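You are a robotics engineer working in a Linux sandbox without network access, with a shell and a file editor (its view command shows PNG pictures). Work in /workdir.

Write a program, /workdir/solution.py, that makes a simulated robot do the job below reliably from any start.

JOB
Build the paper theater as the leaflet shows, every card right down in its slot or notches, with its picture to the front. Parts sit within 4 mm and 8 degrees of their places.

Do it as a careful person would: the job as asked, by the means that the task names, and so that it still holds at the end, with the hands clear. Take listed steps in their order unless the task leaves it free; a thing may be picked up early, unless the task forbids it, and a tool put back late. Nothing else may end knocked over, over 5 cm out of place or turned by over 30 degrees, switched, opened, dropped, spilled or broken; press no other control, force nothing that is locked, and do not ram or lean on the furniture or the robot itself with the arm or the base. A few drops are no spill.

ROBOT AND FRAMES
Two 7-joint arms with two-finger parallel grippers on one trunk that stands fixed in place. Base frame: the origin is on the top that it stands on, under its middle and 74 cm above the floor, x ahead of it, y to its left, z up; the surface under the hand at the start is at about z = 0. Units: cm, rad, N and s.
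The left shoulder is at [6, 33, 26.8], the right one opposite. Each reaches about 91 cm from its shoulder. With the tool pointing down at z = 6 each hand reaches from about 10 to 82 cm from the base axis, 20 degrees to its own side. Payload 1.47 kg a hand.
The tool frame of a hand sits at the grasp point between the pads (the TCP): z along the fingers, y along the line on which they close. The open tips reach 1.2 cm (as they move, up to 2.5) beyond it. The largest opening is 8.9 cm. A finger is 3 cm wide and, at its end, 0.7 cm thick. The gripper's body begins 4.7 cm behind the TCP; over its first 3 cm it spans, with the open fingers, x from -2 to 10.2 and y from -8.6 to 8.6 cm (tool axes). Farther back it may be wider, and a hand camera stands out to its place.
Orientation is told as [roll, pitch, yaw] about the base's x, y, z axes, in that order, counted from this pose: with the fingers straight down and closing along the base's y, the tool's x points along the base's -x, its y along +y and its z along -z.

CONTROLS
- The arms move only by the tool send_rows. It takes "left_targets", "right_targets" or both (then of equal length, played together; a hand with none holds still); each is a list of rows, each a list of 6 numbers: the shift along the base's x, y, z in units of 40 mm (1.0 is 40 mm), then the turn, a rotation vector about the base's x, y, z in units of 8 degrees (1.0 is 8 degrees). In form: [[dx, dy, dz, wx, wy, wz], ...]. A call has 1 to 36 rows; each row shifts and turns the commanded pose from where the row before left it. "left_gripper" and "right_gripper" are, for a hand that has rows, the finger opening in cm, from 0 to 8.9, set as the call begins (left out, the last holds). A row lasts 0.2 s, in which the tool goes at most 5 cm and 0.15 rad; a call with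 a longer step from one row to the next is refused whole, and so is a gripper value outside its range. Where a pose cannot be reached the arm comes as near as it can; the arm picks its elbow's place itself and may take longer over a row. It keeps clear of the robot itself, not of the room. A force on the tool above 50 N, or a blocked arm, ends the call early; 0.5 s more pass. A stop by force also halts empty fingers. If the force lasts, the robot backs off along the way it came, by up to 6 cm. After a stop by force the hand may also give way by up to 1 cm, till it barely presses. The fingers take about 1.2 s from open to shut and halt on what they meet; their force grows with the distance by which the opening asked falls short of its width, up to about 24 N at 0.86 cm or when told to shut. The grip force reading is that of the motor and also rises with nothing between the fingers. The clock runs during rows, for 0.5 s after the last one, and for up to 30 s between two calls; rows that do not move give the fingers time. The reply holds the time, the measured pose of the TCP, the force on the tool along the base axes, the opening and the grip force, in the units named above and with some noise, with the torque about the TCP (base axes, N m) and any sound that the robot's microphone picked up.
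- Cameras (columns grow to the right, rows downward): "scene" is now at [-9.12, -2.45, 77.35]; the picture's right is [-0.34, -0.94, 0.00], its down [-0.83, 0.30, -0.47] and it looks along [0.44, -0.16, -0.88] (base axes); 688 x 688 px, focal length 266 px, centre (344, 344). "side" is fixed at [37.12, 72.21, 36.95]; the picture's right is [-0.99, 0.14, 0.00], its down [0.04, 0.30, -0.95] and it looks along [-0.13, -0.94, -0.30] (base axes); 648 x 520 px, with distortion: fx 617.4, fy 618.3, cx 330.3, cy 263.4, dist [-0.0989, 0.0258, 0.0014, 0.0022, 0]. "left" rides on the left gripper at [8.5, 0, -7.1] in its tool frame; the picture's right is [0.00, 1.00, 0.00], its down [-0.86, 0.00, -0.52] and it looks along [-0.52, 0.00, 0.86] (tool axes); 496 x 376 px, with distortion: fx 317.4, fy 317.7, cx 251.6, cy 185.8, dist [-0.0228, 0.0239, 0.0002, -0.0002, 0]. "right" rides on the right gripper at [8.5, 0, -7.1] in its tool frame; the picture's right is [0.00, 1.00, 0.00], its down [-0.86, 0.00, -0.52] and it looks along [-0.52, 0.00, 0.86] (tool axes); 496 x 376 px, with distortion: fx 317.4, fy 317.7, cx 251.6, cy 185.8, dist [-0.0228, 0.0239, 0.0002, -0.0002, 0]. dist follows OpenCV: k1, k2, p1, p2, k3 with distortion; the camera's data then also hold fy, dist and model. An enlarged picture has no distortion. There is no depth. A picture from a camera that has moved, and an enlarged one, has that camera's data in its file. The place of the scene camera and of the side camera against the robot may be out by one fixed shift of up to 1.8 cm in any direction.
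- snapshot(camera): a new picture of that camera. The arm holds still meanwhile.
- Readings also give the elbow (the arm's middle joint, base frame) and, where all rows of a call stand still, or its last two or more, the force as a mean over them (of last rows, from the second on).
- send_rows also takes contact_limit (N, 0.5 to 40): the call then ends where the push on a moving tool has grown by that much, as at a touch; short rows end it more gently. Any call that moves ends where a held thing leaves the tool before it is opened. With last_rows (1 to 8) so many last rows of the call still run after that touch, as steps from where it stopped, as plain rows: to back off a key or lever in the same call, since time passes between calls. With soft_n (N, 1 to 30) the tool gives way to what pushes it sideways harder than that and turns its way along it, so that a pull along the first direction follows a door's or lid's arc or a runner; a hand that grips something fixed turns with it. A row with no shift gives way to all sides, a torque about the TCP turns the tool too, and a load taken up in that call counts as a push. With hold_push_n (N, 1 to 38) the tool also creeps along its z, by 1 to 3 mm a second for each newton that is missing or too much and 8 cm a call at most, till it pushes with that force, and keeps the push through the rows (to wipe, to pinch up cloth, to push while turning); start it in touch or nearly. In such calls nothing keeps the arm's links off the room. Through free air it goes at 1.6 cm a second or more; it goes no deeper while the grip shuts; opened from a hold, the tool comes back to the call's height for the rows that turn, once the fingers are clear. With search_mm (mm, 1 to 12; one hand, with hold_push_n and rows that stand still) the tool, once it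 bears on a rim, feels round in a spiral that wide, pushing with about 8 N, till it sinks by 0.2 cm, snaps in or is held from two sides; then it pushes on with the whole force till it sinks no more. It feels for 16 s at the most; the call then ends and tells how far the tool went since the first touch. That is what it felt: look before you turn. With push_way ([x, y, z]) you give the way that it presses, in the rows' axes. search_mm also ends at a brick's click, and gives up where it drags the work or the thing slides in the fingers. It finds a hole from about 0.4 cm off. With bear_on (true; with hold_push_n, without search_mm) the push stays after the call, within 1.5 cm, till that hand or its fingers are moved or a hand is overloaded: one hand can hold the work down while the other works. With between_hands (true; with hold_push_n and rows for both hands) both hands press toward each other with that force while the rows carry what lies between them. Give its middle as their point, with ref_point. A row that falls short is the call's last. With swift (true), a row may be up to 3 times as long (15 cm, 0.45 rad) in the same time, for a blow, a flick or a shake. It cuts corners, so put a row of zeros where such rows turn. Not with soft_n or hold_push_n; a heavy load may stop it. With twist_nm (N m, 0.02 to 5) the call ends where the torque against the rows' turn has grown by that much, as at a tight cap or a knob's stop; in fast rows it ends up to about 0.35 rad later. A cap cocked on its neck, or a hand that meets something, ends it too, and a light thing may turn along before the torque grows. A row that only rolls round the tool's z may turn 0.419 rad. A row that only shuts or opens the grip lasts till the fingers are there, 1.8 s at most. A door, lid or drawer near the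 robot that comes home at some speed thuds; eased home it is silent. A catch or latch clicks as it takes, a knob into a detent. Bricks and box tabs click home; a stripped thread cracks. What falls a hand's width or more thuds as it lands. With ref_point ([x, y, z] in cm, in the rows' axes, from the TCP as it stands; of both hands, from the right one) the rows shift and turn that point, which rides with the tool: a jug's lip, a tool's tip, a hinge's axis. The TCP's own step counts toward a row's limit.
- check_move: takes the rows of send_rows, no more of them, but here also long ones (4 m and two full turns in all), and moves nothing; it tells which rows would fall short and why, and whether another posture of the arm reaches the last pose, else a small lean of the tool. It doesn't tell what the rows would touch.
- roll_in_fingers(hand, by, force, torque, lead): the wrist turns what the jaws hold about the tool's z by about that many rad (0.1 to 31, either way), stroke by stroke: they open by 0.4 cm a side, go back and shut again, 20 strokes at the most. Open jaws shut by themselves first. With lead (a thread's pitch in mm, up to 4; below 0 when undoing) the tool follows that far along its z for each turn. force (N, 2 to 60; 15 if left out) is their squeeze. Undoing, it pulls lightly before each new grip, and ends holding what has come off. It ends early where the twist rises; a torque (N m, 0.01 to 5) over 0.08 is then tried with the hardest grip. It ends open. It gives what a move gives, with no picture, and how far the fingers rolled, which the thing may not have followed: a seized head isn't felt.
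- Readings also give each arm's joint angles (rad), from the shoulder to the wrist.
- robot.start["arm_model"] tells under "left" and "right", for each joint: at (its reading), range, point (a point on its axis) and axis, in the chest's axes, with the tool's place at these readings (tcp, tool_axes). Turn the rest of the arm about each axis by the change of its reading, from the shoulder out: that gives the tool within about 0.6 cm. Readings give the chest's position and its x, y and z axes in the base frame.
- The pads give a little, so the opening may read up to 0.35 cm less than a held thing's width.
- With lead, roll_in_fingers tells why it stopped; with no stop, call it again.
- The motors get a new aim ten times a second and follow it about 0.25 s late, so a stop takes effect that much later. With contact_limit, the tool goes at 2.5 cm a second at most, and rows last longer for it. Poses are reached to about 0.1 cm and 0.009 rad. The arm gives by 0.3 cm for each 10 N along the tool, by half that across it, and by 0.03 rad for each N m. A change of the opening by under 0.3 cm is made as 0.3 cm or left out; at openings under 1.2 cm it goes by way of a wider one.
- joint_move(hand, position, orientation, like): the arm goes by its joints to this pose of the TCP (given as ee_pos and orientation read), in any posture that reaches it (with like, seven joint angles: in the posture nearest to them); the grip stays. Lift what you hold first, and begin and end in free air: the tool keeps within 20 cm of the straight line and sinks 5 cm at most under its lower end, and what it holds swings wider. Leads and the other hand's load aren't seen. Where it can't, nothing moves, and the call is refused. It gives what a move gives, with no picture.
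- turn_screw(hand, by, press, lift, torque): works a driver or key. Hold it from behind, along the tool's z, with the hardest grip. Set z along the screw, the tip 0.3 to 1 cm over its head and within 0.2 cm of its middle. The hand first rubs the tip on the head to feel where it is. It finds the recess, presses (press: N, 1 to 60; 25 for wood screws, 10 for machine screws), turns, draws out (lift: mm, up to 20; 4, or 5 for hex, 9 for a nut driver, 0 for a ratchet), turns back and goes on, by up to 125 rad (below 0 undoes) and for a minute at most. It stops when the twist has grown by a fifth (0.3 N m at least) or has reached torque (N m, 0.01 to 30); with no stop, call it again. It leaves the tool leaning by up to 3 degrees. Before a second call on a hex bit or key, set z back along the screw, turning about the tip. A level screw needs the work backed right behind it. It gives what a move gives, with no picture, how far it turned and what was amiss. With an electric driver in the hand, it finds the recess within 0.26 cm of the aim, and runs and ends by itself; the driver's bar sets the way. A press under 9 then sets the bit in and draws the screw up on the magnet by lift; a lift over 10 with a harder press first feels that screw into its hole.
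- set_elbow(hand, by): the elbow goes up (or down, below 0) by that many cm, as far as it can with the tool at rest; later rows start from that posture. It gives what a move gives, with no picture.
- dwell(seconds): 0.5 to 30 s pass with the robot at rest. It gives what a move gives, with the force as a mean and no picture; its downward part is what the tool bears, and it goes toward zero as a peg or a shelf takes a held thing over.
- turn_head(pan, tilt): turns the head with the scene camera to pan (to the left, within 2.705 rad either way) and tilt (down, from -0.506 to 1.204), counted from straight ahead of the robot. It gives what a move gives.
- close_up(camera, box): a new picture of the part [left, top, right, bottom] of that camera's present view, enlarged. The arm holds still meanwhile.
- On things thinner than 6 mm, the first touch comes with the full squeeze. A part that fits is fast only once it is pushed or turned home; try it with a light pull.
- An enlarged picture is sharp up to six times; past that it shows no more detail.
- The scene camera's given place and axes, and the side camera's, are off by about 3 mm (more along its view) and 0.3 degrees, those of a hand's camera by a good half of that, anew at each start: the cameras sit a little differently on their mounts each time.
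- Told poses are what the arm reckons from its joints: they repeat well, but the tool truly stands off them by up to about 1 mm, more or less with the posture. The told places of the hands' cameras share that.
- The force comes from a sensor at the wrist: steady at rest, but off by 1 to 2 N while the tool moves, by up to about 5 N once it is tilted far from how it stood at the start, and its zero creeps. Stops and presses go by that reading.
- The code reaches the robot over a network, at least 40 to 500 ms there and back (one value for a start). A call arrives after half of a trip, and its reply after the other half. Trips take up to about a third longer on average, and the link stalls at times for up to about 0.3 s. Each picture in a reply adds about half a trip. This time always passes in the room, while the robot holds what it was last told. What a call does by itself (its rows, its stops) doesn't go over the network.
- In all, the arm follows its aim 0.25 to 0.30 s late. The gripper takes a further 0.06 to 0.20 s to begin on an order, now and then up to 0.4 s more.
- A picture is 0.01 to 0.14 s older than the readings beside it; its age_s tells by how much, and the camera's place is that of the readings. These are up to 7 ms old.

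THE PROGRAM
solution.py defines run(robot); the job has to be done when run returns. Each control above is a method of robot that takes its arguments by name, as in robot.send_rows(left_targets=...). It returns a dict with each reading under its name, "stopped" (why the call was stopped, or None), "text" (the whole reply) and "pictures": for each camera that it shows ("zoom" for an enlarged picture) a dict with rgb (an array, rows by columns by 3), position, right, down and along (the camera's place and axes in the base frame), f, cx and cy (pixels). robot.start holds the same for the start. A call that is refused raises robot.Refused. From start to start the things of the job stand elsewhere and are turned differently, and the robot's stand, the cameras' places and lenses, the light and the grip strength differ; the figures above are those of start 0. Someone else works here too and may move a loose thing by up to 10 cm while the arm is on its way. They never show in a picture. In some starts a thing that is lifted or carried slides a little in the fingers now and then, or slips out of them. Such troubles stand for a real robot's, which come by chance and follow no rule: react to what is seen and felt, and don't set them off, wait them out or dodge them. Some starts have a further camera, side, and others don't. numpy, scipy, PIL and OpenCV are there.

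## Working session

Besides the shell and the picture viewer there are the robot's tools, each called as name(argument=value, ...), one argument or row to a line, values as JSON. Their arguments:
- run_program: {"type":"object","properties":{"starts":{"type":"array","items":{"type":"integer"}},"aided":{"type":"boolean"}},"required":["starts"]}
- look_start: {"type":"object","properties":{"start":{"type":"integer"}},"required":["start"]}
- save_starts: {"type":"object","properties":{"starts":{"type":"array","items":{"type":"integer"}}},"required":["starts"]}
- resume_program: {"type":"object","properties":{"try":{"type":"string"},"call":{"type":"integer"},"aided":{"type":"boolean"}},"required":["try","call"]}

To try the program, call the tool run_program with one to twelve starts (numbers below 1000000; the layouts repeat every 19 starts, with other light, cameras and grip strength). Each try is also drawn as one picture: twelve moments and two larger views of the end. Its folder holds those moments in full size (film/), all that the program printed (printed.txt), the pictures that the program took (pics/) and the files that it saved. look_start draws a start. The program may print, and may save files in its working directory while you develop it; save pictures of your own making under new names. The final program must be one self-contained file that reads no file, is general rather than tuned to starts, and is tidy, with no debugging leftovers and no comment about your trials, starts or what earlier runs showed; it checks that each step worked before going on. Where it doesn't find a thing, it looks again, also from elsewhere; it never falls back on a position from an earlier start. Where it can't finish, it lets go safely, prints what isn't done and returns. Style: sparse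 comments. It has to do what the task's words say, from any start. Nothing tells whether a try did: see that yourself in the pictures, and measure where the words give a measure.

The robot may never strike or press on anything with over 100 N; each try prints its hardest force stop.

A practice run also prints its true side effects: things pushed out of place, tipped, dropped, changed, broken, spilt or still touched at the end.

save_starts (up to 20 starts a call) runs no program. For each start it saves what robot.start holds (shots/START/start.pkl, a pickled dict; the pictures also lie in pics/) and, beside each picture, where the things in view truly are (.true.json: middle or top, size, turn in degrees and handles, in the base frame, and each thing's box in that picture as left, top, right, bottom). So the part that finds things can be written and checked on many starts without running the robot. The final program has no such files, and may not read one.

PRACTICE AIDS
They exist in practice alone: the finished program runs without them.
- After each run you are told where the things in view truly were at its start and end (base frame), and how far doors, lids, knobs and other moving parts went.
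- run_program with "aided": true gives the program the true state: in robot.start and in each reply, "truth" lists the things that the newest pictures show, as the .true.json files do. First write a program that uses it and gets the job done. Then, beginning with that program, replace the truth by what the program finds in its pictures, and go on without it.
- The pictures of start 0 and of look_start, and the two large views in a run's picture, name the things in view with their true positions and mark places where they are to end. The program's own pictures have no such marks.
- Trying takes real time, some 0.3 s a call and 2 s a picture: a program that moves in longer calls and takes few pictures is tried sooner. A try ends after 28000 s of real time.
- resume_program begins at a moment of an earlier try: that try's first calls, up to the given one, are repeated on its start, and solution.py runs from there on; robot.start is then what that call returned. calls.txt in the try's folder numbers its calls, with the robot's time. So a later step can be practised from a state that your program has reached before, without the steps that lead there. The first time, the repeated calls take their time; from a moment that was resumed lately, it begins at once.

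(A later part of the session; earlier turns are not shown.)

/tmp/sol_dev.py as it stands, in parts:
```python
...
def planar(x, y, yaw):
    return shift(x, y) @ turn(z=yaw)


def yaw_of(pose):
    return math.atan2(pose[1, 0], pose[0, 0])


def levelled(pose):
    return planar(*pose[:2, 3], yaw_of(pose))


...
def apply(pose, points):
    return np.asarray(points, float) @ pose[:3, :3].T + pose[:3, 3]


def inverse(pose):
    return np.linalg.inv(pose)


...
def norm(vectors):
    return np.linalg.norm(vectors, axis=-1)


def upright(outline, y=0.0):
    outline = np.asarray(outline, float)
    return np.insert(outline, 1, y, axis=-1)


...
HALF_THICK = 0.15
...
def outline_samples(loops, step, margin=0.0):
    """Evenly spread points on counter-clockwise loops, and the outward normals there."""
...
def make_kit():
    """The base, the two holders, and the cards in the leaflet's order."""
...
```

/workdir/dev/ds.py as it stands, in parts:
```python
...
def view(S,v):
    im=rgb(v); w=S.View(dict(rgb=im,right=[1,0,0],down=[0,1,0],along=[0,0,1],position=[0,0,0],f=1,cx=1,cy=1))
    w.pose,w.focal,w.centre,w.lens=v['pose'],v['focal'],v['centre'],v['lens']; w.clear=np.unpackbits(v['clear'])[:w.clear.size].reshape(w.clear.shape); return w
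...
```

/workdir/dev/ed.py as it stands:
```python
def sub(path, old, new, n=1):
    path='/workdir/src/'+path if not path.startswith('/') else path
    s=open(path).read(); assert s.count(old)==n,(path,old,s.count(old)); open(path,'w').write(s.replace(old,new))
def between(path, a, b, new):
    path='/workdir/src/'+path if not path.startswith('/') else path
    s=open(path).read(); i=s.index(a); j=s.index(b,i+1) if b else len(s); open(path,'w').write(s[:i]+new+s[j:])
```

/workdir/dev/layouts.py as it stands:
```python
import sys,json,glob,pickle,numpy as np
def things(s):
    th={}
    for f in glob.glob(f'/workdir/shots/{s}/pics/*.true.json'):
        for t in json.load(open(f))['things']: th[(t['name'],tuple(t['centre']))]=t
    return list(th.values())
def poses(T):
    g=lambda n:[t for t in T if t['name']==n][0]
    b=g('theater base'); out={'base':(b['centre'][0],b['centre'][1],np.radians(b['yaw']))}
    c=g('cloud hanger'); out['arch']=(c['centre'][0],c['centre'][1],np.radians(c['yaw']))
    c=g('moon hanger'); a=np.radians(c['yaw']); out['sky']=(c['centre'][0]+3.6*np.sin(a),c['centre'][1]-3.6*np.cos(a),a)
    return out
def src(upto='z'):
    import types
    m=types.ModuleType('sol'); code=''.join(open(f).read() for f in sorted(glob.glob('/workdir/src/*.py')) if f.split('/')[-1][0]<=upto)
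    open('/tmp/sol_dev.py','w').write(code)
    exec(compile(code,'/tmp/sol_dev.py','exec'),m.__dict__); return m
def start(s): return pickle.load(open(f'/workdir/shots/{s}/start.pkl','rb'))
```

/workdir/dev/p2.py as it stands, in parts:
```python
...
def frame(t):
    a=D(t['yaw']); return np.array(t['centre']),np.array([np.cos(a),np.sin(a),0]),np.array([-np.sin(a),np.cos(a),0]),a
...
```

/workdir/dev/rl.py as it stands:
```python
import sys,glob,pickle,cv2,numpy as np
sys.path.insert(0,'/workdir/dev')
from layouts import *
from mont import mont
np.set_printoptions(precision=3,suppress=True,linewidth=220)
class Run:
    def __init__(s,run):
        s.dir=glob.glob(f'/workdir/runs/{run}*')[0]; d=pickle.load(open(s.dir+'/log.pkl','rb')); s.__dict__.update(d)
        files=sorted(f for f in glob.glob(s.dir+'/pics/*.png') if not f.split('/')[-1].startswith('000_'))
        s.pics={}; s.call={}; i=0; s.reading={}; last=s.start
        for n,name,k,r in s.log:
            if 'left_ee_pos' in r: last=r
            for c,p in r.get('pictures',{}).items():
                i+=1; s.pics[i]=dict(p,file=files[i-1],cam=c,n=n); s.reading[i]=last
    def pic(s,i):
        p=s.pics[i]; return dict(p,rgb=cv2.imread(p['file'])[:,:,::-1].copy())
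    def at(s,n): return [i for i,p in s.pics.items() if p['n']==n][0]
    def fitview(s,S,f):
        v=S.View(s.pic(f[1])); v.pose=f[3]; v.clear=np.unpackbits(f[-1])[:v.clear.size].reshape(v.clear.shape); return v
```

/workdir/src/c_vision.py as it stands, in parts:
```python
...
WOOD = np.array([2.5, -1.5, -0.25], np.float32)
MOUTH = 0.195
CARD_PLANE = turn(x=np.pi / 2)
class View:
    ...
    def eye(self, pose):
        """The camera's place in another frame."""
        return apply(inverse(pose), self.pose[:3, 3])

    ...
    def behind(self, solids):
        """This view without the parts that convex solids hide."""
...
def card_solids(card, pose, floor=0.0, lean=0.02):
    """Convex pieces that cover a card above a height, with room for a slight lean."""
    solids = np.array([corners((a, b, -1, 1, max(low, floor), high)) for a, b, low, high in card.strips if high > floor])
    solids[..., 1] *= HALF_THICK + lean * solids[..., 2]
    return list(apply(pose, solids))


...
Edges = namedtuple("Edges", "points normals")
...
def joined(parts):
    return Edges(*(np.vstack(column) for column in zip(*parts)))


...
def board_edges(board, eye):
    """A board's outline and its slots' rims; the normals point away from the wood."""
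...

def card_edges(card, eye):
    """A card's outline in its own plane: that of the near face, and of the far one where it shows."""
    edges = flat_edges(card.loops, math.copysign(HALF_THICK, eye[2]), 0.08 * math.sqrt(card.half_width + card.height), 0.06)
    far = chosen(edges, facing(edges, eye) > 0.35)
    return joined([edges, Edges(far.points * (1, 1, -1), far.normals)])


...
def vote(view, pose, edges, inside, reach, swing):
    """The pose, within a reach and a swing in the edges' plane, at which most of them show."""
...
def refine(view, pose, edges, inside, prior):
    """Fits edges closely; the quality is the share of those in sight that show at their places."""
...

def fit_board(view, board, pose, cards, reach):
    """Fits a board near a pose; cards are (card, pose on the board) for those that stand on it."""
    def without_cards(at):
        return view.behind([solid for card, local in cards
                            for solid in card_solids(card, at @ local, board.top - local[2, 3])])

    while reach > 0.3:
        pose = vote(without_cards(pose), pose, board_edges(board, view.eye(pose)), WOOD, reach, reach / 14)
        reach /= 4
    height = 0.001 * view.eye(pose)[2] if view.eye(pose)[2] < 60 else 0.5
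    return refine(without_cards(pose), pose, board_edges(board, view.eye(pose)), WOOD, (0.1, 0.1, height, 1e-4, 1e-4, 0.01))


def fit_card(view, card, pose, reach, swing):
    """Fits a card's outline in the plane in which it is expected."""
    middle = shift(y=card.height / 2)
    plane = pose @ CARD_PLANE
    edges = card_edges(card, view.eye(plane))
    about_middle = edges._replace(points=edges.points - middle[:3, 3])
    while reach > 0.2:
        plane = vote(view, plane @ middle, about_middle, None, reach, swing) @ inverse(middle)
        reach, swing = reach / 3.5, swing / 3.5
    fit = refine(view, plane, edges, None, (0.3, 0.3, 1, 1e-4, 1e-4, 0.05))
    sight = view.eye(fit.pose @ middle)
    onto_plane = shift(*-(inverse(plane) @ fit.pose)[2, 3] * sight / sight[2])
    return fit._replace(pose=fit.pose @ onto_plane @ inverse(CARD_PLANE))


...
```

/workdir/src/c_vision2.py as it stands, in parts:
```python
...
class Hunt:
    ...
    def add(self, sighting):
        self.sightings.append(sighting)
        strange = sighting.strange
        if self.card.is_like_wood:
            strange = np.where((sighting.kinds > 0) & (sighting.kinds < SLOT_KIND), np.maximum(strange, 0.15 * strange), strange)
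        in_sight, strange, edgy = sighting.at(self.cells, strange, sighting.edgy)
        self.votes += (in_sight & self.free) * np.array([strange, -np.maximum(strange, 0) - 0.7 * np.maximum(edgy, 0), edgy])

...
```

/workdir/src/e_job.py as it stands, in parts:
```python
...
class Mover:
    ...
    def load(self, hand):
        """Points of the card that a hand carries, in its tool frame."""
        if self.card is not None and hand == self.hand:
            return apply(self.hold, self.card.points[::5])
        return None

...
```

```bash
cd /workdir && cat dev/mont.py; python3 - <<'E'
import sys; sys.path.insert(0,'dev')
from rl import *
S=src(); ims=[]
for run,n in (('029_start0',618),('029_start3',399),('029_start5',518),('029_start8',374)):
    R=Run(run); i=R.at(n)
    fs=[f for f in R.fits if f[0]=='board' and f[1]==i]
    for f in fs: print(run,n,f[2],'reach',f[6],'q%.2f n%d'%f[7][1:])
    v=R.fitview(S,fs[0]); im=v.rgb.astype(np.uint8)[:,:,::-1].copy(); im[v.clear==0]=im[v.clear==0]//2+np.array([60,0,0],np.uint8); ims.append(im)
    j=i+1; print(R.pics[j]['cam'],[(round(f[7][1],2),f[7][2]) for f in R.fits if f[0]=='board' and f[1]==j])
    ims.append(cv2.resize(R.pic(j)['rgb'][:,:,::-1],(376,376),interpolation=cv2.INTER_AREA))
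rows=[np.hstack(ims[k:k+4]) for k in (0,4)]
cv2.imwrite('/tmp/m.png',np.vstack(rows))
E
```

```text
import sys,cv2,numpy as np,glob
# mont.py out cols scale files...
def mont(fs,cols,h=None):
    ims=[]
    for f in fs:
        im=cv2.imread(f) if isinstance(f,str) else f
        if h: im=cv2.resize(im,(int(im.shape[1]*h/im.shape[0]),h),interpolation=cv2.INTER_AREA if h<im.shape[0] else cv2.INTER_CUBIC)
        if isinstance(f,str): cv2.putText(im,f.split('/')[-1][:-4],(4,16),0,.5,(0,255,255),1)
        ims.append(im)
    H=max(i.shape[0] for i in ims); W=max(i.shape[1] for i in ims)
    rows=(len(ims)+cols-1)//cols
    g=np.zeros((rows*H,cols*W,3),np.uint8)
    for k,im in enumerate(ims): g[k//cols*H:k//cols*H+im.shape[0],k%cols*W:k%cols*W+im.shape[1]]=im
    return g
if __name__=='__main__':
    cv2.imwrite(sys.argv[1],mont(sys.argv[4:],int(sys.argv[2]),int(sys.argv[3]) or None))
029_start0 618 base reach 0 q1.00 n10
029_start0 618 base reach 1.5 q1.00 n10
zoom [(np.float64(1.0), np.int64(37)), (np.float64(1.0), np.int64(37)), (np.float64(0.71), np.int64(28)), (np.float64(0.82), np.int64(29))]
029_start3 399 base reach 0 q1.00 n0
029_start3 399 base reach 1.5 q1.00 n0
zoom [(np.float64(0.8), np.int64(41)), (np.float64(1.0), np.int64(67))]
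029_start5 518 base reach 0 q1.00 n9
029_start5 518 base reach 1.5 q1.00 n12
left [(np.float64(0.4), np.int64(13)), (np.float64(1.0), np.int64(5))]
029_start8 374 base reach 0 q1.00 n1
029_start8 374 base reach 1.5 q1.00 n0
zoom [(np.float64(1.0), np.int64(31)), (np.float64(0.92), np.int64(27))]
```

View /tmp/m.png

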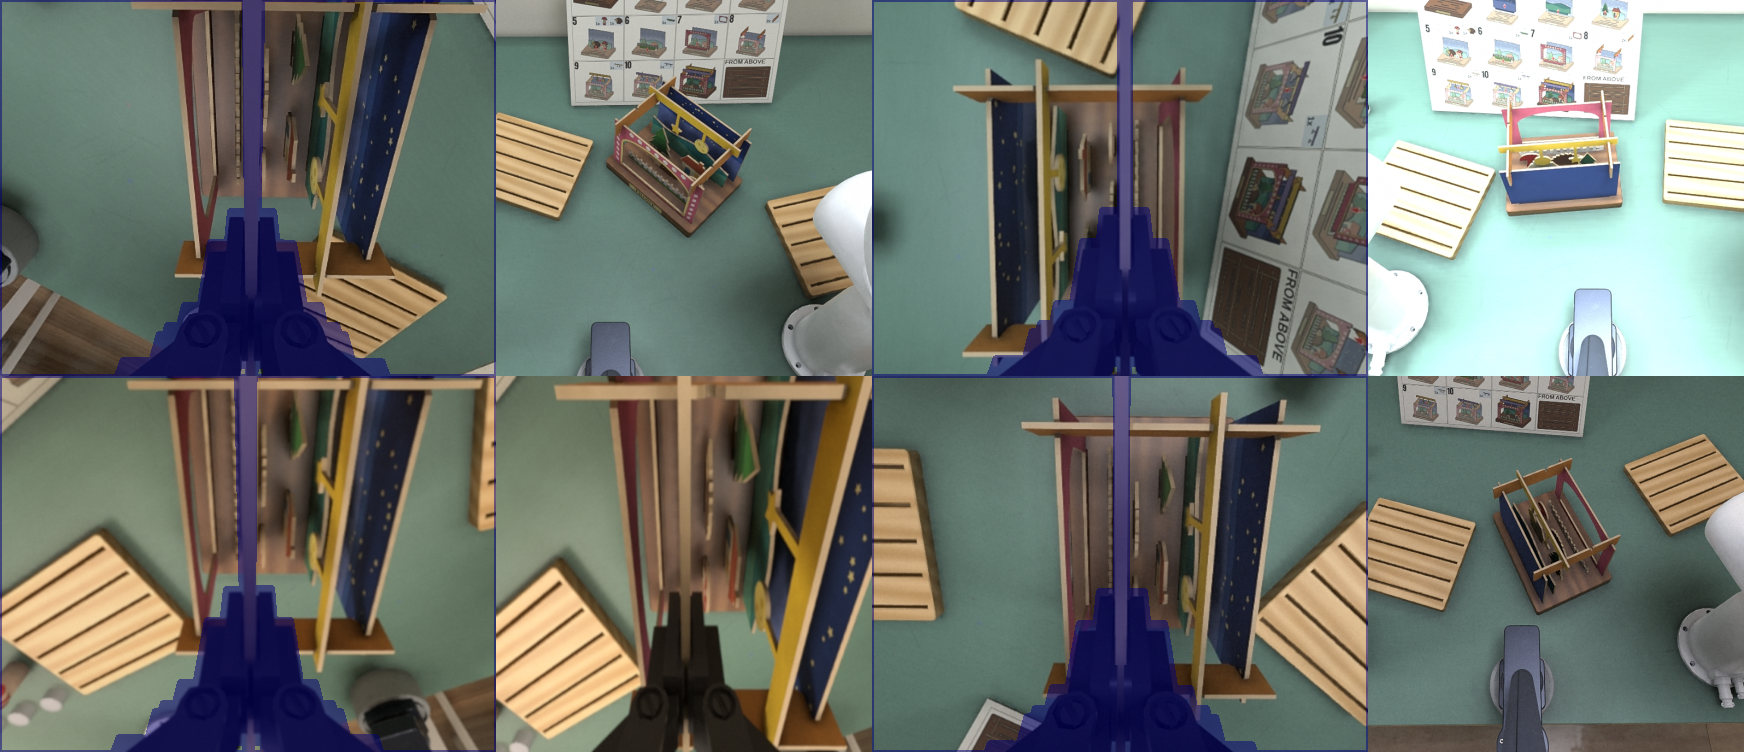

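```bash
cd /workdir && python3 - <<'E'
import sys; sys.path.insert(0,'dev')
from ed import *
sub('c_vision.py','''def card_edges(card, eye):''','''def rim_edges(cards):
    """Both sides of the top rims of those cards that make up the theater's frame."""
    parts = []
    for card, local in cards:
        if local[2, 3] + card.height > 13:
            points = outline_samples(card.loops, 0.5, 0.3)[0]
            top = points[points[:, 1] > card.height - 0.01]
            parts += [Edges(apply(local, upright(top, side * HALF_THICK)), np.tile(side * local[:3, 1], (len(top), 1)))
                      for side in (-1, 1)]
    return joined(parts)


def card_edges(card, eye):''')
between('c_vision.py','def fit_board(','def fit_card(','''def fit_board(view, board, pose, cards, reach):
    """Fits a board near a pose; cards are (card, pose on the board) for those that stand on it."""
    def model(at):
        # With both rails on, the frame hides the base and is fitted in its stead.
        if sum(local[2, 3] > board.top for _, local in cards) > 1:
            return view, at, rim_edges(cards), PALE
        solids = [solid for card, local in cards for solid in card_solids(card, at @ local, board.top - local[2, 3])]
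        return view.behind(solids), at, board_edges(board, view.eye(at)), WOOD

    while reach > 0.3:
        pose = vote(*model(pose), reach, reach / 14)
        reach /= 4
    height = 0.001 * view.eye(pose)[2] if view.eye(pose)[2] < 60 else 0.5
    return refine(*model(pose), (0.1, 0.1, height, 1e-4, 1e-4, 0.01))


''')
sub('c_vision.py','''MOUTH = 0.195''','''PALE = np.array([0.9, 0.2, 0.2], np.float32)
MOUTH = 0.195''')
E
cat > dev/t_rim.py <<'E'
import sys; sys.path.insert(0,'dev')
from rl import *
S=src(); base,hs,cards=S.make_kit(); byname={c.name:c for c in cards}
if len(sys.argv)>1 and sys.argv[1]!='-': S.PALE[:]=eval(sys.argv[1])
def fp(p): return '(%.2f %.2f %.2f°)' % (p[0, 3], p[1, 3], np.degrees(S.yaw_of(p)))
for run in ['029_start0','029_start3','029_start4','029_start5','029_start8','029_start45']:
    R=Run(run); done=set(); good=None; out=[]
    for f in R.fits:
        if f[0]!='board' or f[2]!='base' or f[1] in done: continue
        if len(f[5])>=9 and f[7][1]>0.9 and f[7][2]>25 and R.pics[f[1]]['cam']!='zoom' and len(f[5])<11: good=S.levelled(f[7][0])
        if len(f[5])<10 or len(done)>6: continue
        done.add(f[1]); v=R.fitview(S,f); cs=[(byname[n],l) for n,l in f[5]]
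        a=S.fit_board(v,base,good,cs,0); b=S.fit_board(v,base,good@S.planar(0.8,-0.9,0.04),cs,1.5); c=S.fit_board(v,base,good@S.planar(4,3,0.2),cs,1.5); d=S.fit_board(v,base,good@S.planar(1,1,0.0),cs,0)
        print(run[4:],len(cs),R.pics[f[1]]['cam'][:4],'q%.2f n%d'%a[1:],fp(S.inverse(good)@a.pose),'| q%.2f'%b[1],fp(S.inverse(a.pose)@b.pose),'| far q%.2f n%d q%.2f'%(*c[1:],d[1]))
E
export OMP_NUM_THREADS=1; python3 dev/t_rim.py
```

```text
start0 10 righ q0.99 n176 (-0.00 -0.04 0.05°) | q0.99 (0.00 -0.00 0.00°) | far q0.22 n34 q0.22
start0 10 righ q1.00 n145 (0.02 -0.05 -0.12°) | q1.00 (0.00 -0.00 -0.01°) | far q0.17 n22 q0.15
start0 11 left q0.94 n227 (0.01 -0.06 -0.25°) | q0.94 (0.00 -0.00 -0.01°) | far q0.29 n69 q0.29
start0 11 zoom q0.96 n278 (-0.01 0.07 -0.19°) | q0.96 (0.00 -0.00 -0.00°) | far q0.24 n74 q0.23
start0 11 righ q0.88 n262 (-0.09 -0.02 0.12°) | q0.88 (-0.01 0.00 0.00°) | far q0.23 n69 q0.28
start0 11 left q0.92 n161 (-0.02 0.03 -0.25°) | q0.92 (-0.00 0.00 -0.02°) | far q0.14 n41 q0.24
start0 11 zoom q0.96 n279 (-0.01 0.07 -0.19°) | q0.96 (0.00 -0.01 -0.00°) | far q0.27 n76 q0.26
start3 10 righ q0.93 n153 (0.10 -0.01 -0.21°) | q0.93 (0.00 -0.00 -0.02°) | far q0.31 n59 q0.21
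start3 10 righ q0.78 n110 (0.04 -0.00 -0.18°) | q0.78 (-0.00 -0.00 -0.03°) | far q0.22 n39 q0.12
start3 11 left q1.00 n218 (-0.05 0.03 0.10°) | q1.00 (0.00 0.00 -0.00°) | far q0.12 n54 q0.19
start3 11 zoom q0.95 n280 (0.08 0.12 0.09°) | q0.95 (0.00 0.00 0.01°) | far q0.17 n53 q0.22
start3 11 left q0.99 n202 (-0.00 0.04 0.06°) | q0.99 (0.00 0.00 0.01°) | far q0.26 n41 q0.24
start3 11 righ q0.99 n289 (0.04 0.03 0.00°) | q0.99 (0.00 0.00 0.00°) | far q0.23 n56 q0.27
start3 11 zoom q0.95 n280 (0.08 0.12 0.10°) | q0.95 (0.00 0.00 0.01°) | far q0.17 n56 q0.24
start4 10 righ q0.88 n163 (0.01 0.01 -0.04°) | q0.88 (-0.00 -0.00 0.00°) | far q0.31 n43 q0.20
start4 10 righ q0.92 n123 (0.04 0.02 0.08°) | q0.92 (-0.00 0.00 -0.01°) | far q0.24 n23 q0.10
start4 11 left q0.94 n226 (0.13 -0.00 0.00°) | q0.94 (0.00 0.00 0.00°) | far q0.24 n62 q0.25
start4 11 left q0.96 n150 (0.12 0.00 0.06°) | q0.96 (0.01 -0.00 -0.01°) | far q0.17 n31 q0.31
start5 10 righ q0.96 n157 (0.01 -0.03 -0.33°) | q0.96 (0.00 -0.00 -0.01°) | far q0.17 n31 q0.13
start5 10 righ q0.73 n93 (-0.01 -0.02 -0.39°) | q0.73 (0.01 -0.00 -0.01°) | far q0.18 n27 q0.12
start5 11 righ q0.93 n227 (-0.04 -0.02 -0.29°) | q0.93 (-0.00 -0.00 -0.00°) | far q0.17 n57 q0.15
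start5 11 left q0.99 n229 (-0.08 0.01 0.08°) | q0.99 (-0.00 0.00 -0.00°) | far q0.19 n52 q0.21
start5 11 left q0.94 n145 (-0.10 0.06 0.14°) | q0.94 (-0.00 0.00 0.00°) | far q0.35 n34 q0.17
start5 11 zoom q0.97 n283 (0.04 0.11 0.11°) | q0.97 (-0.02 -0.01 0.00°) | far q0.22 n95 q0.24
start5 11 righ q0.92 n273 (-0.03 0.07 -0.13°) | q0.92 (-0.00 0.00 -0.00°) | far q0.29 n94 q0.23
start8 10 righ q0.98 n161 (0.06 -0.03 0.07°) | q0.98 (0.00 -0.00 0.00°) | far q0.16 n38 q0.18
start8 10 righ q0.86 n131 (0.00 -0.02 -0.04°) | q0.86 (0.00 -0.00 0.00°) | far q0.13 n26 q0.12
start8 11 left q0.97 n237 (0.02 -0.01 -0.26°) | q0.97 (0.00 -0.00 -0.01°) | far q0.20 n56 q0.19
start8 11 zoom q1.00 n290 (-0.02 0.03 -0.16°) | q1.00 (-0.01 0.01 -0.00°) | far q0.19 n82 q0.23
start8 11 righ q0.98 n285 (0.02 0.00 -0.06°) | q0.98 (0.01 -0.00 -0.00°) | far q0.23 n59 q0.19
start8 11 left q0.98 n184 (0.01 0.06 -0.20°) | q0.98 (-0.00 0.00 -0.02°) | far q0.27 n64 q0.25
start8 11 zoom q1.00 n290 (-0.02 0.03 -0.17°) | q1.00 (-0.01 0.01 -0.00°) | far q0.24 n87 q0.26
start45 10 righ q0.79 n125 (0.17 -0.01 -0.16°) | q0.79 (0.03 -0.00 -0.02°) | far q0.23 n36 q0.19
start45 10 righ q0.95 n101 (0.09 0.02 -0.45°) | q0.95 (0.00 -0.00 -0.04°) | far q0.27 n36 q0.18
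start45 11 left q0.96 n224 (0.05 0.01 -0.06°) | q0.96 (0.00 0.00 -0.00°) | far q0.24 n59 q0.12
start45 11 left q0.95 n169 (0.05 0.04 -0.03°) | q0.95 (0.00 0.00 0.00°) | far q0.35 n43 q0.25
```

```bash
cd /workdir && export OMP_NUM_THREADS=1; for p in "(0.6,0.6,0.6)" "(0.2,0.8,0.8)" "(0,0.6,1.6)" "(1.5,0.3,0.3)"; do python3 dev/t_rim.py "$p" | awk '{q=substr($4,2); s+=q; n++; if(q<m||!m)m=q; for(i=1;i<=NF;i++) if($i=="far"){f=substr($(i+1),2); if(f>F)F=f}} END{print s/n,m,F}'; done; for s in 0 3 4 5 8 45; do echo "#### $s"; cat runs/029_start$s/log.txt | sed -n '1,/== cloud/p' | grep -E '^(==|>>)|!|verdict|grasp|slide|wiped|shut|berth|laid|REFUSED|STOP #' | cut -c1-165 | awk '/^==/{h=$0;next} {if(h)print h; h=""; print}' ; done
```

```text
0.9325 0.72 0.37
0.921944 0.69 0.38
0.908333 0.66 0.39
0.944444 0.76 0.45
#### 0
== left rail #291 t662 left cost 0.2 lean 0 u -0.0
   STOP #300 send_rows stopped in row 5 (left hand): the held thing left the tool; the commanded pose is now the measured one
   ! #300 advance: Trouble the card has slipped out of the fingers
>> recover left rail #300 t683
  #311 verdict n3 r1.05 l0.44 c(34.0 17.8 2.0) n[ 0.  0. -1.] up[ 0.94 -0.34  0.  ] mid [34.  17.8  2. ] T[34.0, 17.8, 2.0] y-110 t90 T[20.9, -41.3, 2.2] y-77 t0
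  no grasp
  slide left c15.3 n5 o0.0 lean 0 edge -5.02 to c(30.0 17.4 2.0) n[ 0.  0. -1.] up[ 0.94 -0.34  0.  ]
    #317 wiped err [ 0.26 -0.1  -0.01] [-4. -6.  0.] F [2.3, 0.9, 9.3]
>> recover left rail #319 t734
  #329 verdict n3 r1.12 l0.42 c(30.4 17.3 2.1) n[-0.  0. -1.] up[ 0.93 -0.38 -0.  ] mid [30.4 17.3  2.1] T[30.4, 17.3, 2.0] y-112 t90 T[20.9, -41.3, 2.2] y-77 t0
  grasp left c32.5 lean 105 tip(5.8 0.2) pitch 40 z[ 0.46  0.61 -0.64] -> None
  slide left c13.3 n39 o2.5 lean 25 edge -5.02 to c(0.3 14.9 2.1) n[ 0. -0. -1.] up[-0.75 -0.66 -0.  ]
    #338 wiped err [ 0.03  0.03 -0.41] [-3. -2. -1.] F [-0.3, -0.5, 1.1]
>> recover left rail #340 t808
  #350 verdict n2 r0.37 l0.02 c(-12.1 5.3 0.2) n[-0. -0.  1.] up[-0.47  0.88 -0.  ] mid [-12.1   5.3   0.2] T[31.4, 16.3, 2.0] y-131 t90 T[20.9, -41.3, 2.2] y-77 t0
  #351 verdict n2 r0.37 l0.02 c(-12.1 5.3 0.2) n[-0. -0.  1.] up[-0.47  0.88 -0.  ] mid [-12.1   5.3   0.2] T[31.4, 16.3, 2.0] y-131 t90 T[20.9, -41.3, 2.2] y-77 t0
  #355 verdict n3 r0.43 l0.03 c(-12.1 5.2 0.2) n[-0. -0. -1.] up[ 0.52 -0.86 -0.  ] mid [-12.1   5.2   0.2] T[31.4, 16.3, 2.0] y-131 t90 T[20.9, -41.3, 2.2] y-77 t0
  #362 verdict n5 r0.44 l0.03 c(-13.9 3.7 0.1) n[ 0.  0. -1.] up[ 0.5  -0.87 -0.  ] mid [-13.9   3.7   0.1] T[31.4, 16.3, 2.0] y-131 t90 T[20.9, -41.3, 2.2] y-77 t0
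  #372 verdict n3 r1.15 l0.36 c(31.4 16.2 2.1) n[-0.01  0.   -1.  ] up[ 0.76 -0.65 -0.01] mid [31.4 16.2  2.1] T[31.4, 16.3, 2.0] y-131 t90 T[20.9, -41.3, 2.2] y-77 
  grasp left c16.9 lean 75 tip(6.6 0.5) pitch 40 z[ 0.33  0.69 -0.64] -> None
  slide left c16.6 n13 o2.5 lean 0 edge -5.02 to c(23.2 13.3 2.1) n[-0.    0.01 -1.  ] up[-0.1  -0.99 -0.01]
    #378 wiped err [0.64 1.36 0.02] [  6.  -4. 194.] F [-0.5, -0.4, 1.6]
>> recover left rail #380 t902
  #390 verdict n3 r1.19 l0.75 c(24.5 14.0 1.4) n[-0.14  0.05  0.99] up[ 0.13 -0.99  0.06] mid [24.5 14.   1.4] T[24.5, 14.0, 1.3] y-172 t86 T[20.9, -41.3, 2.2] y-77 
  no grasp
  slide left c5.4 n8 o0.0 lean 0 edge -5.02 to c(17.5 14.0 1.4) n[-0.14  0.05  0.99] up[ 0.13 -0.99  0.06]
    #396 wiped err [-0.01  0.   -0.43] [0. 0. 1.] F [-0.4, 0.1, 0.2]
>> recover left rail #398 t951
  #409 verdict n3 r1.23 l0.66 c(22.8 13.7 1.2) n[ 0.12 -0.04 -0.99] up[ 0.14 -0.99  0.05] mid [22.8 13.7  1.2] T[22.8, 13.8, 1.2] y-171 t86 T[20.9, -41.3, 2.2] y-77 
  no grasp
  slide left c6.1 n6 o0.0 lean 0 edge -5.02 to c(17.8 13.7 1.2) n[ 0.12 -0.04 -0.99] up[ 0.13 -0.99  0.05]
    #415 wiped err [-0.03  0.01 -0.41] [ 4. -2.  4.] F [-0.2, -0.3, -0.1]
>> recover left rail #417 t1002
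  #428 verdict n3 r1.34 l0.52 c(21.2 13.7 0.2) n[ 0.  0. -1.] up[ 0.15 -0.99 -0.  ] mid [21.2 13.7  0.2] T[21.1, 13.8, 0.2] y-171 t90 T[20.9, -41.3, 2.2] y-77 t0
  no grasp
  slide right c8.7 n26 o2.5 lean 0 edge -5.02 to c(-0.2 13.8 0.2) n[ 0.  0. -1.] up[-0.7  -0.72 -0.  ]
    #439 wiped err [4.5  0.05 0.  ] [  2.  -5. 133.] F [-0.7, 0.4, 0.2]
>> recover left rail #441 t1074
  #452 verdict n2 r1.46 l0.39 c(6.0 13.0 0.3) n[ 0.   -0.02  1.  ] up[-0.14 -0.99 -0.01] mid [ 6.  13.   0.3] T[5.9, 13.1, 0.2] y172 t90 T[20.9, -41.3, 2.2] y-77 t0
  no grasp
  slide left c11.8 n10 o2.5 lean 0 edge -5.02 to c(-0.3 13.8 0.3) n[-0.01 -0.01  1.  ] up[-0.75 -0.66 -0.01]
    #459 wiped err [ 4.55 -1.07  0.03] [ -2. -10. 712.] F [-0.4, -0.5, 0.3]
>> recover left rail #461 t1127
  #470 verdict n2 r1.43 l0.45 c(4.6 12.6 0.4) n[-0.   -0.01  1.  ] up[-0.13 -0.99 -0.01] mid [ 4.6 12.6  0.4] T[4.5, 12.7, 0.2] y172 t90 T[20.9, -41.3, 2.2] y-77 t0
  no grasp
  slide left c12.2 n8 o2.5 lean 0 edge -5.02 to c(0.1 13.5 0.4) n[-0.01 -0.01  1.  ] up[-0.72 -0.69 -0.01]
    #477 wiped err [ 3.06 -0.44  0.01] [ -7.  -1. 672.] F [0.0, 0.4, 1.4]
>> recover left rail #479 t1177
  #488 verdict n2 r1.54 l0.37 c(2.9 12.9 0.4) n[-0.   -0.01  1.  ] up[-0.15 -0.99 -0.01] mid [ 2.9 12.9  0.4] T[2.8, 13.0, 0.2] y172 t90 T[20.9, -41.3, 2.2] y-77 t0
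  no grasp
  slide left c12.3 n7 o6.0 lean 0 edge -5.02 to c(-0.6 13.6 0.4) n[-0.01 -0.01  1.  ] up[-0.69 -0.72 -0.01]
    #495 wiped err [ 2.47 -0.7   0.05] [ -3.  -6. 544.] F [-1.1, 2.3, 7.8]
>> recover left rail #497 t1230
  #506 verdict n2 r1.42 l0.29 c(2.5 12.7 0.4) n[ 0.01  0.02 -1.  ] up[-0.18 -0.98 -0.02] mid [ 2.5 12.7  0.4] T[2.4, 12.9, 0.2] y170 t90 T[20.9, -41.3, 2.2] y-77 t0
  no grasp
  slide left c12.4 n9 o2.5 lean 0 edge -5.02 to c(-2.9 13.8 0.4) n[ 0.02  0.   -1.  ] up[-0.88 -0.47 -0.02]
    #513 wiped err [ 3.14 -0.42  0.02] [ -8.  -1. 373.] F [-0.8, 0.3, 1.5]
>> recover left rail #515 t1283
  #524 verdict n2 r1.32 l0.33 c(1.0 13.2 0.4) n[ 0.01  0.01 -1.  ] up[-0.28 -0.96 -0.01] mid [ 1.  13.2  0.4] T[0.9, 13.3, 0.2] y164 t90 T[20.9, -41.3, 2.2] y-77 t0
  grasp left c9.9 lean 60 tip(6.4 2.8) pitch -0 z[0.97 0.23 0.01] -> theater base
  #533 shut True 0.28 [-0.1, -3.4, 2.5]
#### 3
== night sky #47 t64 right cost 0.0 lean 0 u -0.0
   ! #72 feed_in: Trouble the card has slid in the fingers
== hill #86 t146 left cost 0.5 lean -36 u -9.7
   ! #121 feed_in: Trouble the card does not go in
== cottage #172 t338 left cost 8.9 lean -40 u -1.1
   REFUSED #187 joint_move left [ 1.03  0.09 -0.05  1.85 -0.25  1.85  2.63] it found no way there; nothing moved
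== toadstool #227 t461 left cost 1.8 lean -28 u -0.8
   REFUSED #242 joint_move left [ 0.93 -0.14 -0.03  2.1  -0.25  1.59  2.61] it found no way there; nothing moved
== fence #252 t517 left cost 2.1 lean 0 u -0.0
   ! #277 feed_in: Trouble the card has slid in the fingers
#### 4
== hill #102 t188 left cost 9.6 lean -36 u -9.7
   STOP #113 send_rows stopped in row 5 (left hand): the held thing left the tool; the commanded pose is now the measured one
   ! #113 advance: Trouble the card has slipped out of the fingers
>> recover hill #113 t217
  #123 verdict n3 r1.01 l0.14 c(31.5 27.8 4.2) n[ 0.97 -0.23  0.04] up[-0.05 -0.03  1.  ] mid [31.5 28.   4.5] T[31.5, 28.0, 4.3] y-104 t0
  #130 verdict n5 r0.84 l0.07 c(31.5 27.9 4.4) n[ 0.97 -0.23 -0.02] up[ 0.01 -0.04  1.  ] mid [31.6 28.   4.7] T[31.5, 28.0, 4.3] y-104 t0
  #140 verdict n8 r0.97 l0.21 c(31.4 27.8 4.1) n[ 0.97 -0.24  0.01] up[-0.02 -0.02  1.  ] mid [31.5 28.   4.4] T[31.5, 28.0, 4.3] y-104 t0
  berth holder of the stage arch (-1.44 3.60 0.00°) True
== hill #140 t271 left cost 9.6 lean -36 u -9.7
  #147 shut True 0.29 [2.2, -0.3, -1.7]
== hill #162 t331 right cost 10.5 lean 30 u 9.7
  #171 shut True 0.29 [0.5, 0.8, -0.8]
== hill #192 t401 right cost 8.8 lean 0 u 2.4
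  #199 shut True 0.29 [0.3, -0.2, -0.2]
== toadstool #310 t678 left cost 3.7 lean -15 u -0.4
   REFUSED #325 joint_move left [ 1.31 -0.34 -0.94  2.53  0.45  2.2  -1.16] it found no way there; nothing moved
   REFUSED #327 joint_move left [ 1.31 -0.34 -0.94  2.53  0.45  2.2  -1.16] it found no way there; nothing moved
   REFUSED #333 joint_move left [ 0.51 -0.53  0.65  2.31  0.18  1.51  2.58] it found no way there; nothing moved
#### 5
   ! #89 find: Trouble the holder of the stage arch was not found
   ! #112 find: Trouble the holder of the stage arch was not found
== stage arch #335 t768 left cost 0.0 lean 0 u -0.0
   ! #346 advance: Trouble the card has slipped out of the fingers
>> recover stage arch #346 t796
   STOP #347 joint_move stopped (left hand): the held thing left the tool; the commanded pose is now the measured one
  #357 verdict n3 r1.07 l0.26 c(40.0 29.0 7.6) n[-1.   -0.04  0.08] up[ 0.08 -0.    1.  ] mid [40.  29.   7.4] T[40.1, 29.0, 7.5] y-88 t4
  grasp left c2.4 lean 0 tip(0.0 10.3) pitch -0 z[-0.08  0.   -1.  ] -> theater base
  #362 shut True 0.28 [-0.6, -0.5, 0.8]
== right rail #403 t932 right cost 1.3 lean -28 u -0.8
   STOP #413 send_rows stopped in row 5 (right hand): the held thing left the tool; the commanded pose is now the measured one
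   ! #413 advance: Trouble the card has slipped out of the fingers
>> recover right rail #413 t958
  #424 verdict n3 r1.01 l0.31 c(24.8 -28.1 2.2) n[-0.97  0.23 -0.02] up[-0.02  0.01  1.  ] mid [ 24.8 -28.1   2.2] T[44.5, -5.2, 14.2] y-120 t0 T[24.8, -28.1, 2.2] y
  berth holder of the night sky (0.01 -3.60 0.00°) True
== right rail #424 t979 right cost 1.3 lean -28 u -0.8
  #431 shut True 0.28 [0.2, 0.3, -1.1]
   STOP #433 send_rows stopped in row 4 (right hand): the held thing left the tool; the commanded pose is now the measured one
   ! #433 advance: Trouble the card has slipped out of the fingers
>> recover right rail #433 t1006
  #444 verdict n3 r0.95 l0.21 c(24.8 -28.1 2.2) n[-0.97  0.23 -0.02] up[-0.02  0.01  1.  ] mid [ 24.8 -28.1   2.2] T[44.5, -5.2, 14.2] y-120 t0 T[24.8, -28.1, 2.2] y
  #451 verdict n5 r0.90 l0.25 c(24.9 -28.1 2.2) n[ 0.97 -0.23  0.05] up[ 0.05 -0.02 -1.  ] mid [ 24.9 -28.1   2.2] T[44.5, -5.2, 14.2] y-120 t0 T[24.8, -28.1, 2.2] y
  berth holder of the night sky (-0.01 -3.60 0.00°) True
== right rail #451 t1038 right cost 1.3 lean -28 u -0.8
  #458 shut True 0.28 [0.4, 0.6, -1.1]
#### 8
== cottage #158 t311 left cost 5.0 lean 15 u 0.4
   REFUSED #170 joint_move left [ 1.02 -0.68 -0.19  2.49  0.37  1.51 -0.4 ] it found no way there; nothing moved
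== toadstool #213 t436 left cost 2.5 lean 40 u 1.1
   REFUSED #225 joint_move left [ 1.02 -0.68 -0.19  2.49  0.37  1.51 -0.4 ] it found no way there; nothing moved
#### 45
== hedgehog #168 t344 right cost 2.0 lean -0 u 0.5
   ! #201 feed_in: Trouble the card does not go in
== fence #239 t503 right cost 3.4 lean -40 u -4.8
   STOP #250 send_rows stopped in row 6 (right hand): the held thing left the tool; the commanded pose is now the measured one
   ! #250 advance: Trouble the card has slipped out of the fingers
>> recover fence #250 t529
  #257 verdict n2 r0.69 l0.02 c(17.6 -25.0 2.3) n[-0.92 -0.37 -0.09] up[-0.08 -0.04  1.  ] mid [ 17.6 -25.    2.6] T[17.4, -25.1, 2.4] y-68 t1
  #264 verdict n4 r0.53 l0.01 c(4.6 -32.0 0.2) n[-0. -0.  1.] up[-0.13  0.99  0.  ] mid [  4.5 -31.8   0.2] T[17.4, -25.1, 2.4] y-68 t1
  #271 verdict n6 r0.71 l0.16 c(17.4 -25.1 2.3) n[0.93 0.36 0.  ] up[-0.01  0.02  1.  ] mid [ 17.4 -25.1   2.6] T[17.4, -25.1, 2.4] y-68 t1
  #278 verdict n8 r0.80 l0.18 c(17.5 -25.0 2.2) n[0.93 0.37 0.04] up[-0.04 -0.02  1.  ] mid [ 17.5 -25.1   2.4] T[17.4, -25.1, 2.4] y-68 t1
  berth holder of the night sky (-1.66 -7.20 0.00°) True
== fence #278 t576 right cost 3.3 lean -40 u -4.8
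  #285 shut True 0.28 [0.3, -0.2, 0.9]
```

```bash
cd /workdir && sed -i 's/^PALE = .*/PALE = np.array([1.3, 0.3, 0.3], np.float32)/' src/c_vision.py && python3 - <<'E'
import pickle,numpy as np
np.set_printoptions(precision=2,suppress=True,linewidth=200)
d=pickle.load(open(f'runs/029_start0/log.pkl','rb'))
for n,name,k,r in d['log']:
    if k.get('contact_limit')==15:
        h='left' if 'left_targets' in k else 'right'; rows=np.array(k[h+'_targets'])
        from scipy.spatial.transform import Rotation as Ro
        R=Ro.from_euler('xyz',r[h+'_orientation']).as_matrix()@np.diag([-1,1,-1])
        way=rows[:,:3].sum(0); 
        print(n,h,len(rows),r[h+'_ee_pos'],'way in tool',(way/np.linalg.norm(way))@R,'turn %.0f'%(rows[:,5].sum()*8),r[h+'_opening'],r[h+'_joint angles'][3],(r['stopped'] or '')[:70])
E
sed -n 1,40p runs/029_start5/log.txt | cut -c1-140
```

```text
317 left 10 [30.24, 15.16, 4.53] way in tool [ 0.57 -0.82 -0.01] turn 0 0.0 2.852 
335 left 36 [20.78, 16.63, 4.57] way in tool [-0.42  0.88  0.2 ] turn -48 2.44 2.756 
336 left 36 [18.89, 18.5, 4.58] way in tool [-0.12  0.99  0.05] turn -56 2.44 3.014 
337 left 36 [2.59, 17.81, 4.58] way in tool [ 0.58  0.77 -0.27] turn -1 2.44 2.979 
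338 left 14 [-0.97, 16.46, 4.56] way in tool [ 0.85  0.34 -0.4 ] turn -12 2.44 2.901 
378 left 36 [30.17, 13.9, 4.63] way in tool [-0.19  0.98 -0.01] turn -55 2.48 2.822 stopped in row 31 (left hand): the force on the tool changed by as muc
396 left 18 [22.41, 14.6, 4.09] way in tool [-0.93  0.37  0.  ] turn 0 0.0 2.974 
415 left 11 [24.16, 13.92, 4.12] way in tool [ 0.92 -0.39 -0.  ] turn -1 0.0 2.93 
438 right 36 [13.76, 13.92, 2.84] way in tool [-0.91 -0.42 -0.01] turn -45 2.52 2.183 
439 right 36 [4.06, 13.87, 2.85] way in tool [-0.92 -0.4  -0.  ] turn -3 2.48 2.204 stopped in row 30 (right hand): the force on the tool changed by as mu
459 left 33 [3.89, 12.17, 2.85] way in tool [ 0.   -1.   -0.01] turn -41 1.81 3.07 stopped in row 8 (left hand): the force on the tool changed by as much
477 left 31 [3.21, 12.85, 2.83] way in tool [-0.85 -0.53 -0.  ] turn -39 2.44 3.094 stopped in row 6 (left hand): the force on the tool changed by as much
495 left 25 [1.91, 12.72, 2.48] way in tool [-0.04 -1.   -0.01] turn -35 5.64 3.082 stopped in row 7 (left hand): the force on the tool changed by as much
513 left 36 [0.08, 13.46, 2.84] way in tool [ 1.    0.04 -0.  ] turn -52 2.48 3.079 stopped in row 24 (left hand): the force on the tool changed by as muc
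  #6 found theater base (36.95 -1.22 150.25°)
  #22 found holder of the stage arch (32.54 27.47 -87.90°)
  #31 found holder of the night sky (28.36 -29.22 -103.01°)
  camera_fix [ 0.035 -0.026 -0.198] [-0.29  -0.603 -0.412] (37.55 -0.95 150.27°) q1.00 n1170
  head left [ 0.693  0.323 -0.388] [-2.118 -0.687  0.647]
  camera_fix [ 0.175  0.018 -0.041] [ 0.575  0.124 -0.356] (37.52 -0.95 149.98°) q1.00 n1165
  head right [ 0.671  0.444 -0.391] [-2.157 -0.717 -4.469]
  #73 found holder of the night sky (28.29 -29.03 -102.96°)
   ! #89 find: Trouble the holder of the stage arch was not found
  #96 found holder of the night sky (28.29 -29.03 -102.95°)
   ! #112 find: Trouble the holder of the stage arch was not found
  #119 found holder of the night sky (28.27 -29.05 -103.00°)
  #135 found holder of the stage arch (32.47 27.42 -88.20°)
  edge -5.36
== night sky #136 t275 right cost 0.0 lean 0 u -0.0
  #139 look (28.31 -28.95 -103.03°) q1.00 n70 reach 0 d(-0.11 0.02 -0.03°)
  #141 look (28.30 -28.94 -103.05°) q1.00 n74 reach 0 d(-0.01 -0.01 -0.02°)
  #150 show q0.98 d [-0.053 -0.044] 0.10° raw [-0.13 -0.04]
  #155 look (37.59 -0.94 150.02°) q1.00 n197 reach 0 d(-0.05 -0.04 0.04°)
  #157 look (37.55 -0.90 150.00°) q1.00 n224 reach 0 d(0.05 -0.02 -0.02°)
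    #158 line STOP z2.18 err [-0.05 -0.02  0.13] [-0.  3. -0.] F [-0.2, -0.5, -0.9] 0.28 3.5
    #159 line ok   z0.67 err [-0.02 -0.06  0.27] [2. 2. 2.] F [-1.2, -1.2, 3.4] 0.28 8
  fed -0.03
== hill #162 t338 right cost 1.2 lean 36 u 9.7
  #165 look (32.39 27.42 -88.22°) q1.00 n101 reach 0 d(0.01 -0.07 -0.03°)
  #167 look (32.44 27.42 -88.18°) q1.00 n81 reach 0 d(-0.01 0.04 0.05°)
  #176 show q0.98 d [-0.054 -0.021] 0.05° raw [-0.13 -0.02]
  #181 look (37.53 -0.91 150.02°) q1.00 n179 reach 0 d(0.01 0.02 0.02°)
  #183 look (37.50 -0.90 149.97°) q1.00 n152 reach 0 d(0.03 0.01 -0.05°)
    #184 line ok   z2.04 err [-0.05  0.02 -0.01] [ 3. -0. -2.] F [1.2, -0.1, -0.2] 0.28 3.5
    #185 line STOP z0.77 err [-0.   -0.03  0.37] [3. 3. 1.] F [0.4, -0.6, 0.7] 0.32 8
  fed 0.07
  press with right yaw 90 cost 0.0
  #191 look (37.59 -0.93 149.98°) q1.00 n107 reach 0 d(-0.10 -0.02 0.02°)
    #193 line STOP z10.62 err [ 0.07  0.04 -0.57] [ 0.  4. -2.] F [0.0, -0.1, 0.8] 0.0 4
  pressed -0.03
== pine tree #195 t422 right cost 2.2 lean -0 u 0.0
  #198 look (28.37 -28.94 -103.06°) q1.00 n177 reach 0 d(-0.02 0.06 -0.01°)
  #200 look (28.32 -28.90 -103.06°) q1.00 n145 reach 0 d(-0.02 -0.05 0.00°)
  #207 show q1.00 d [-0.02  -0.032] 0.10° raw [-0.05 -0.03]
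```

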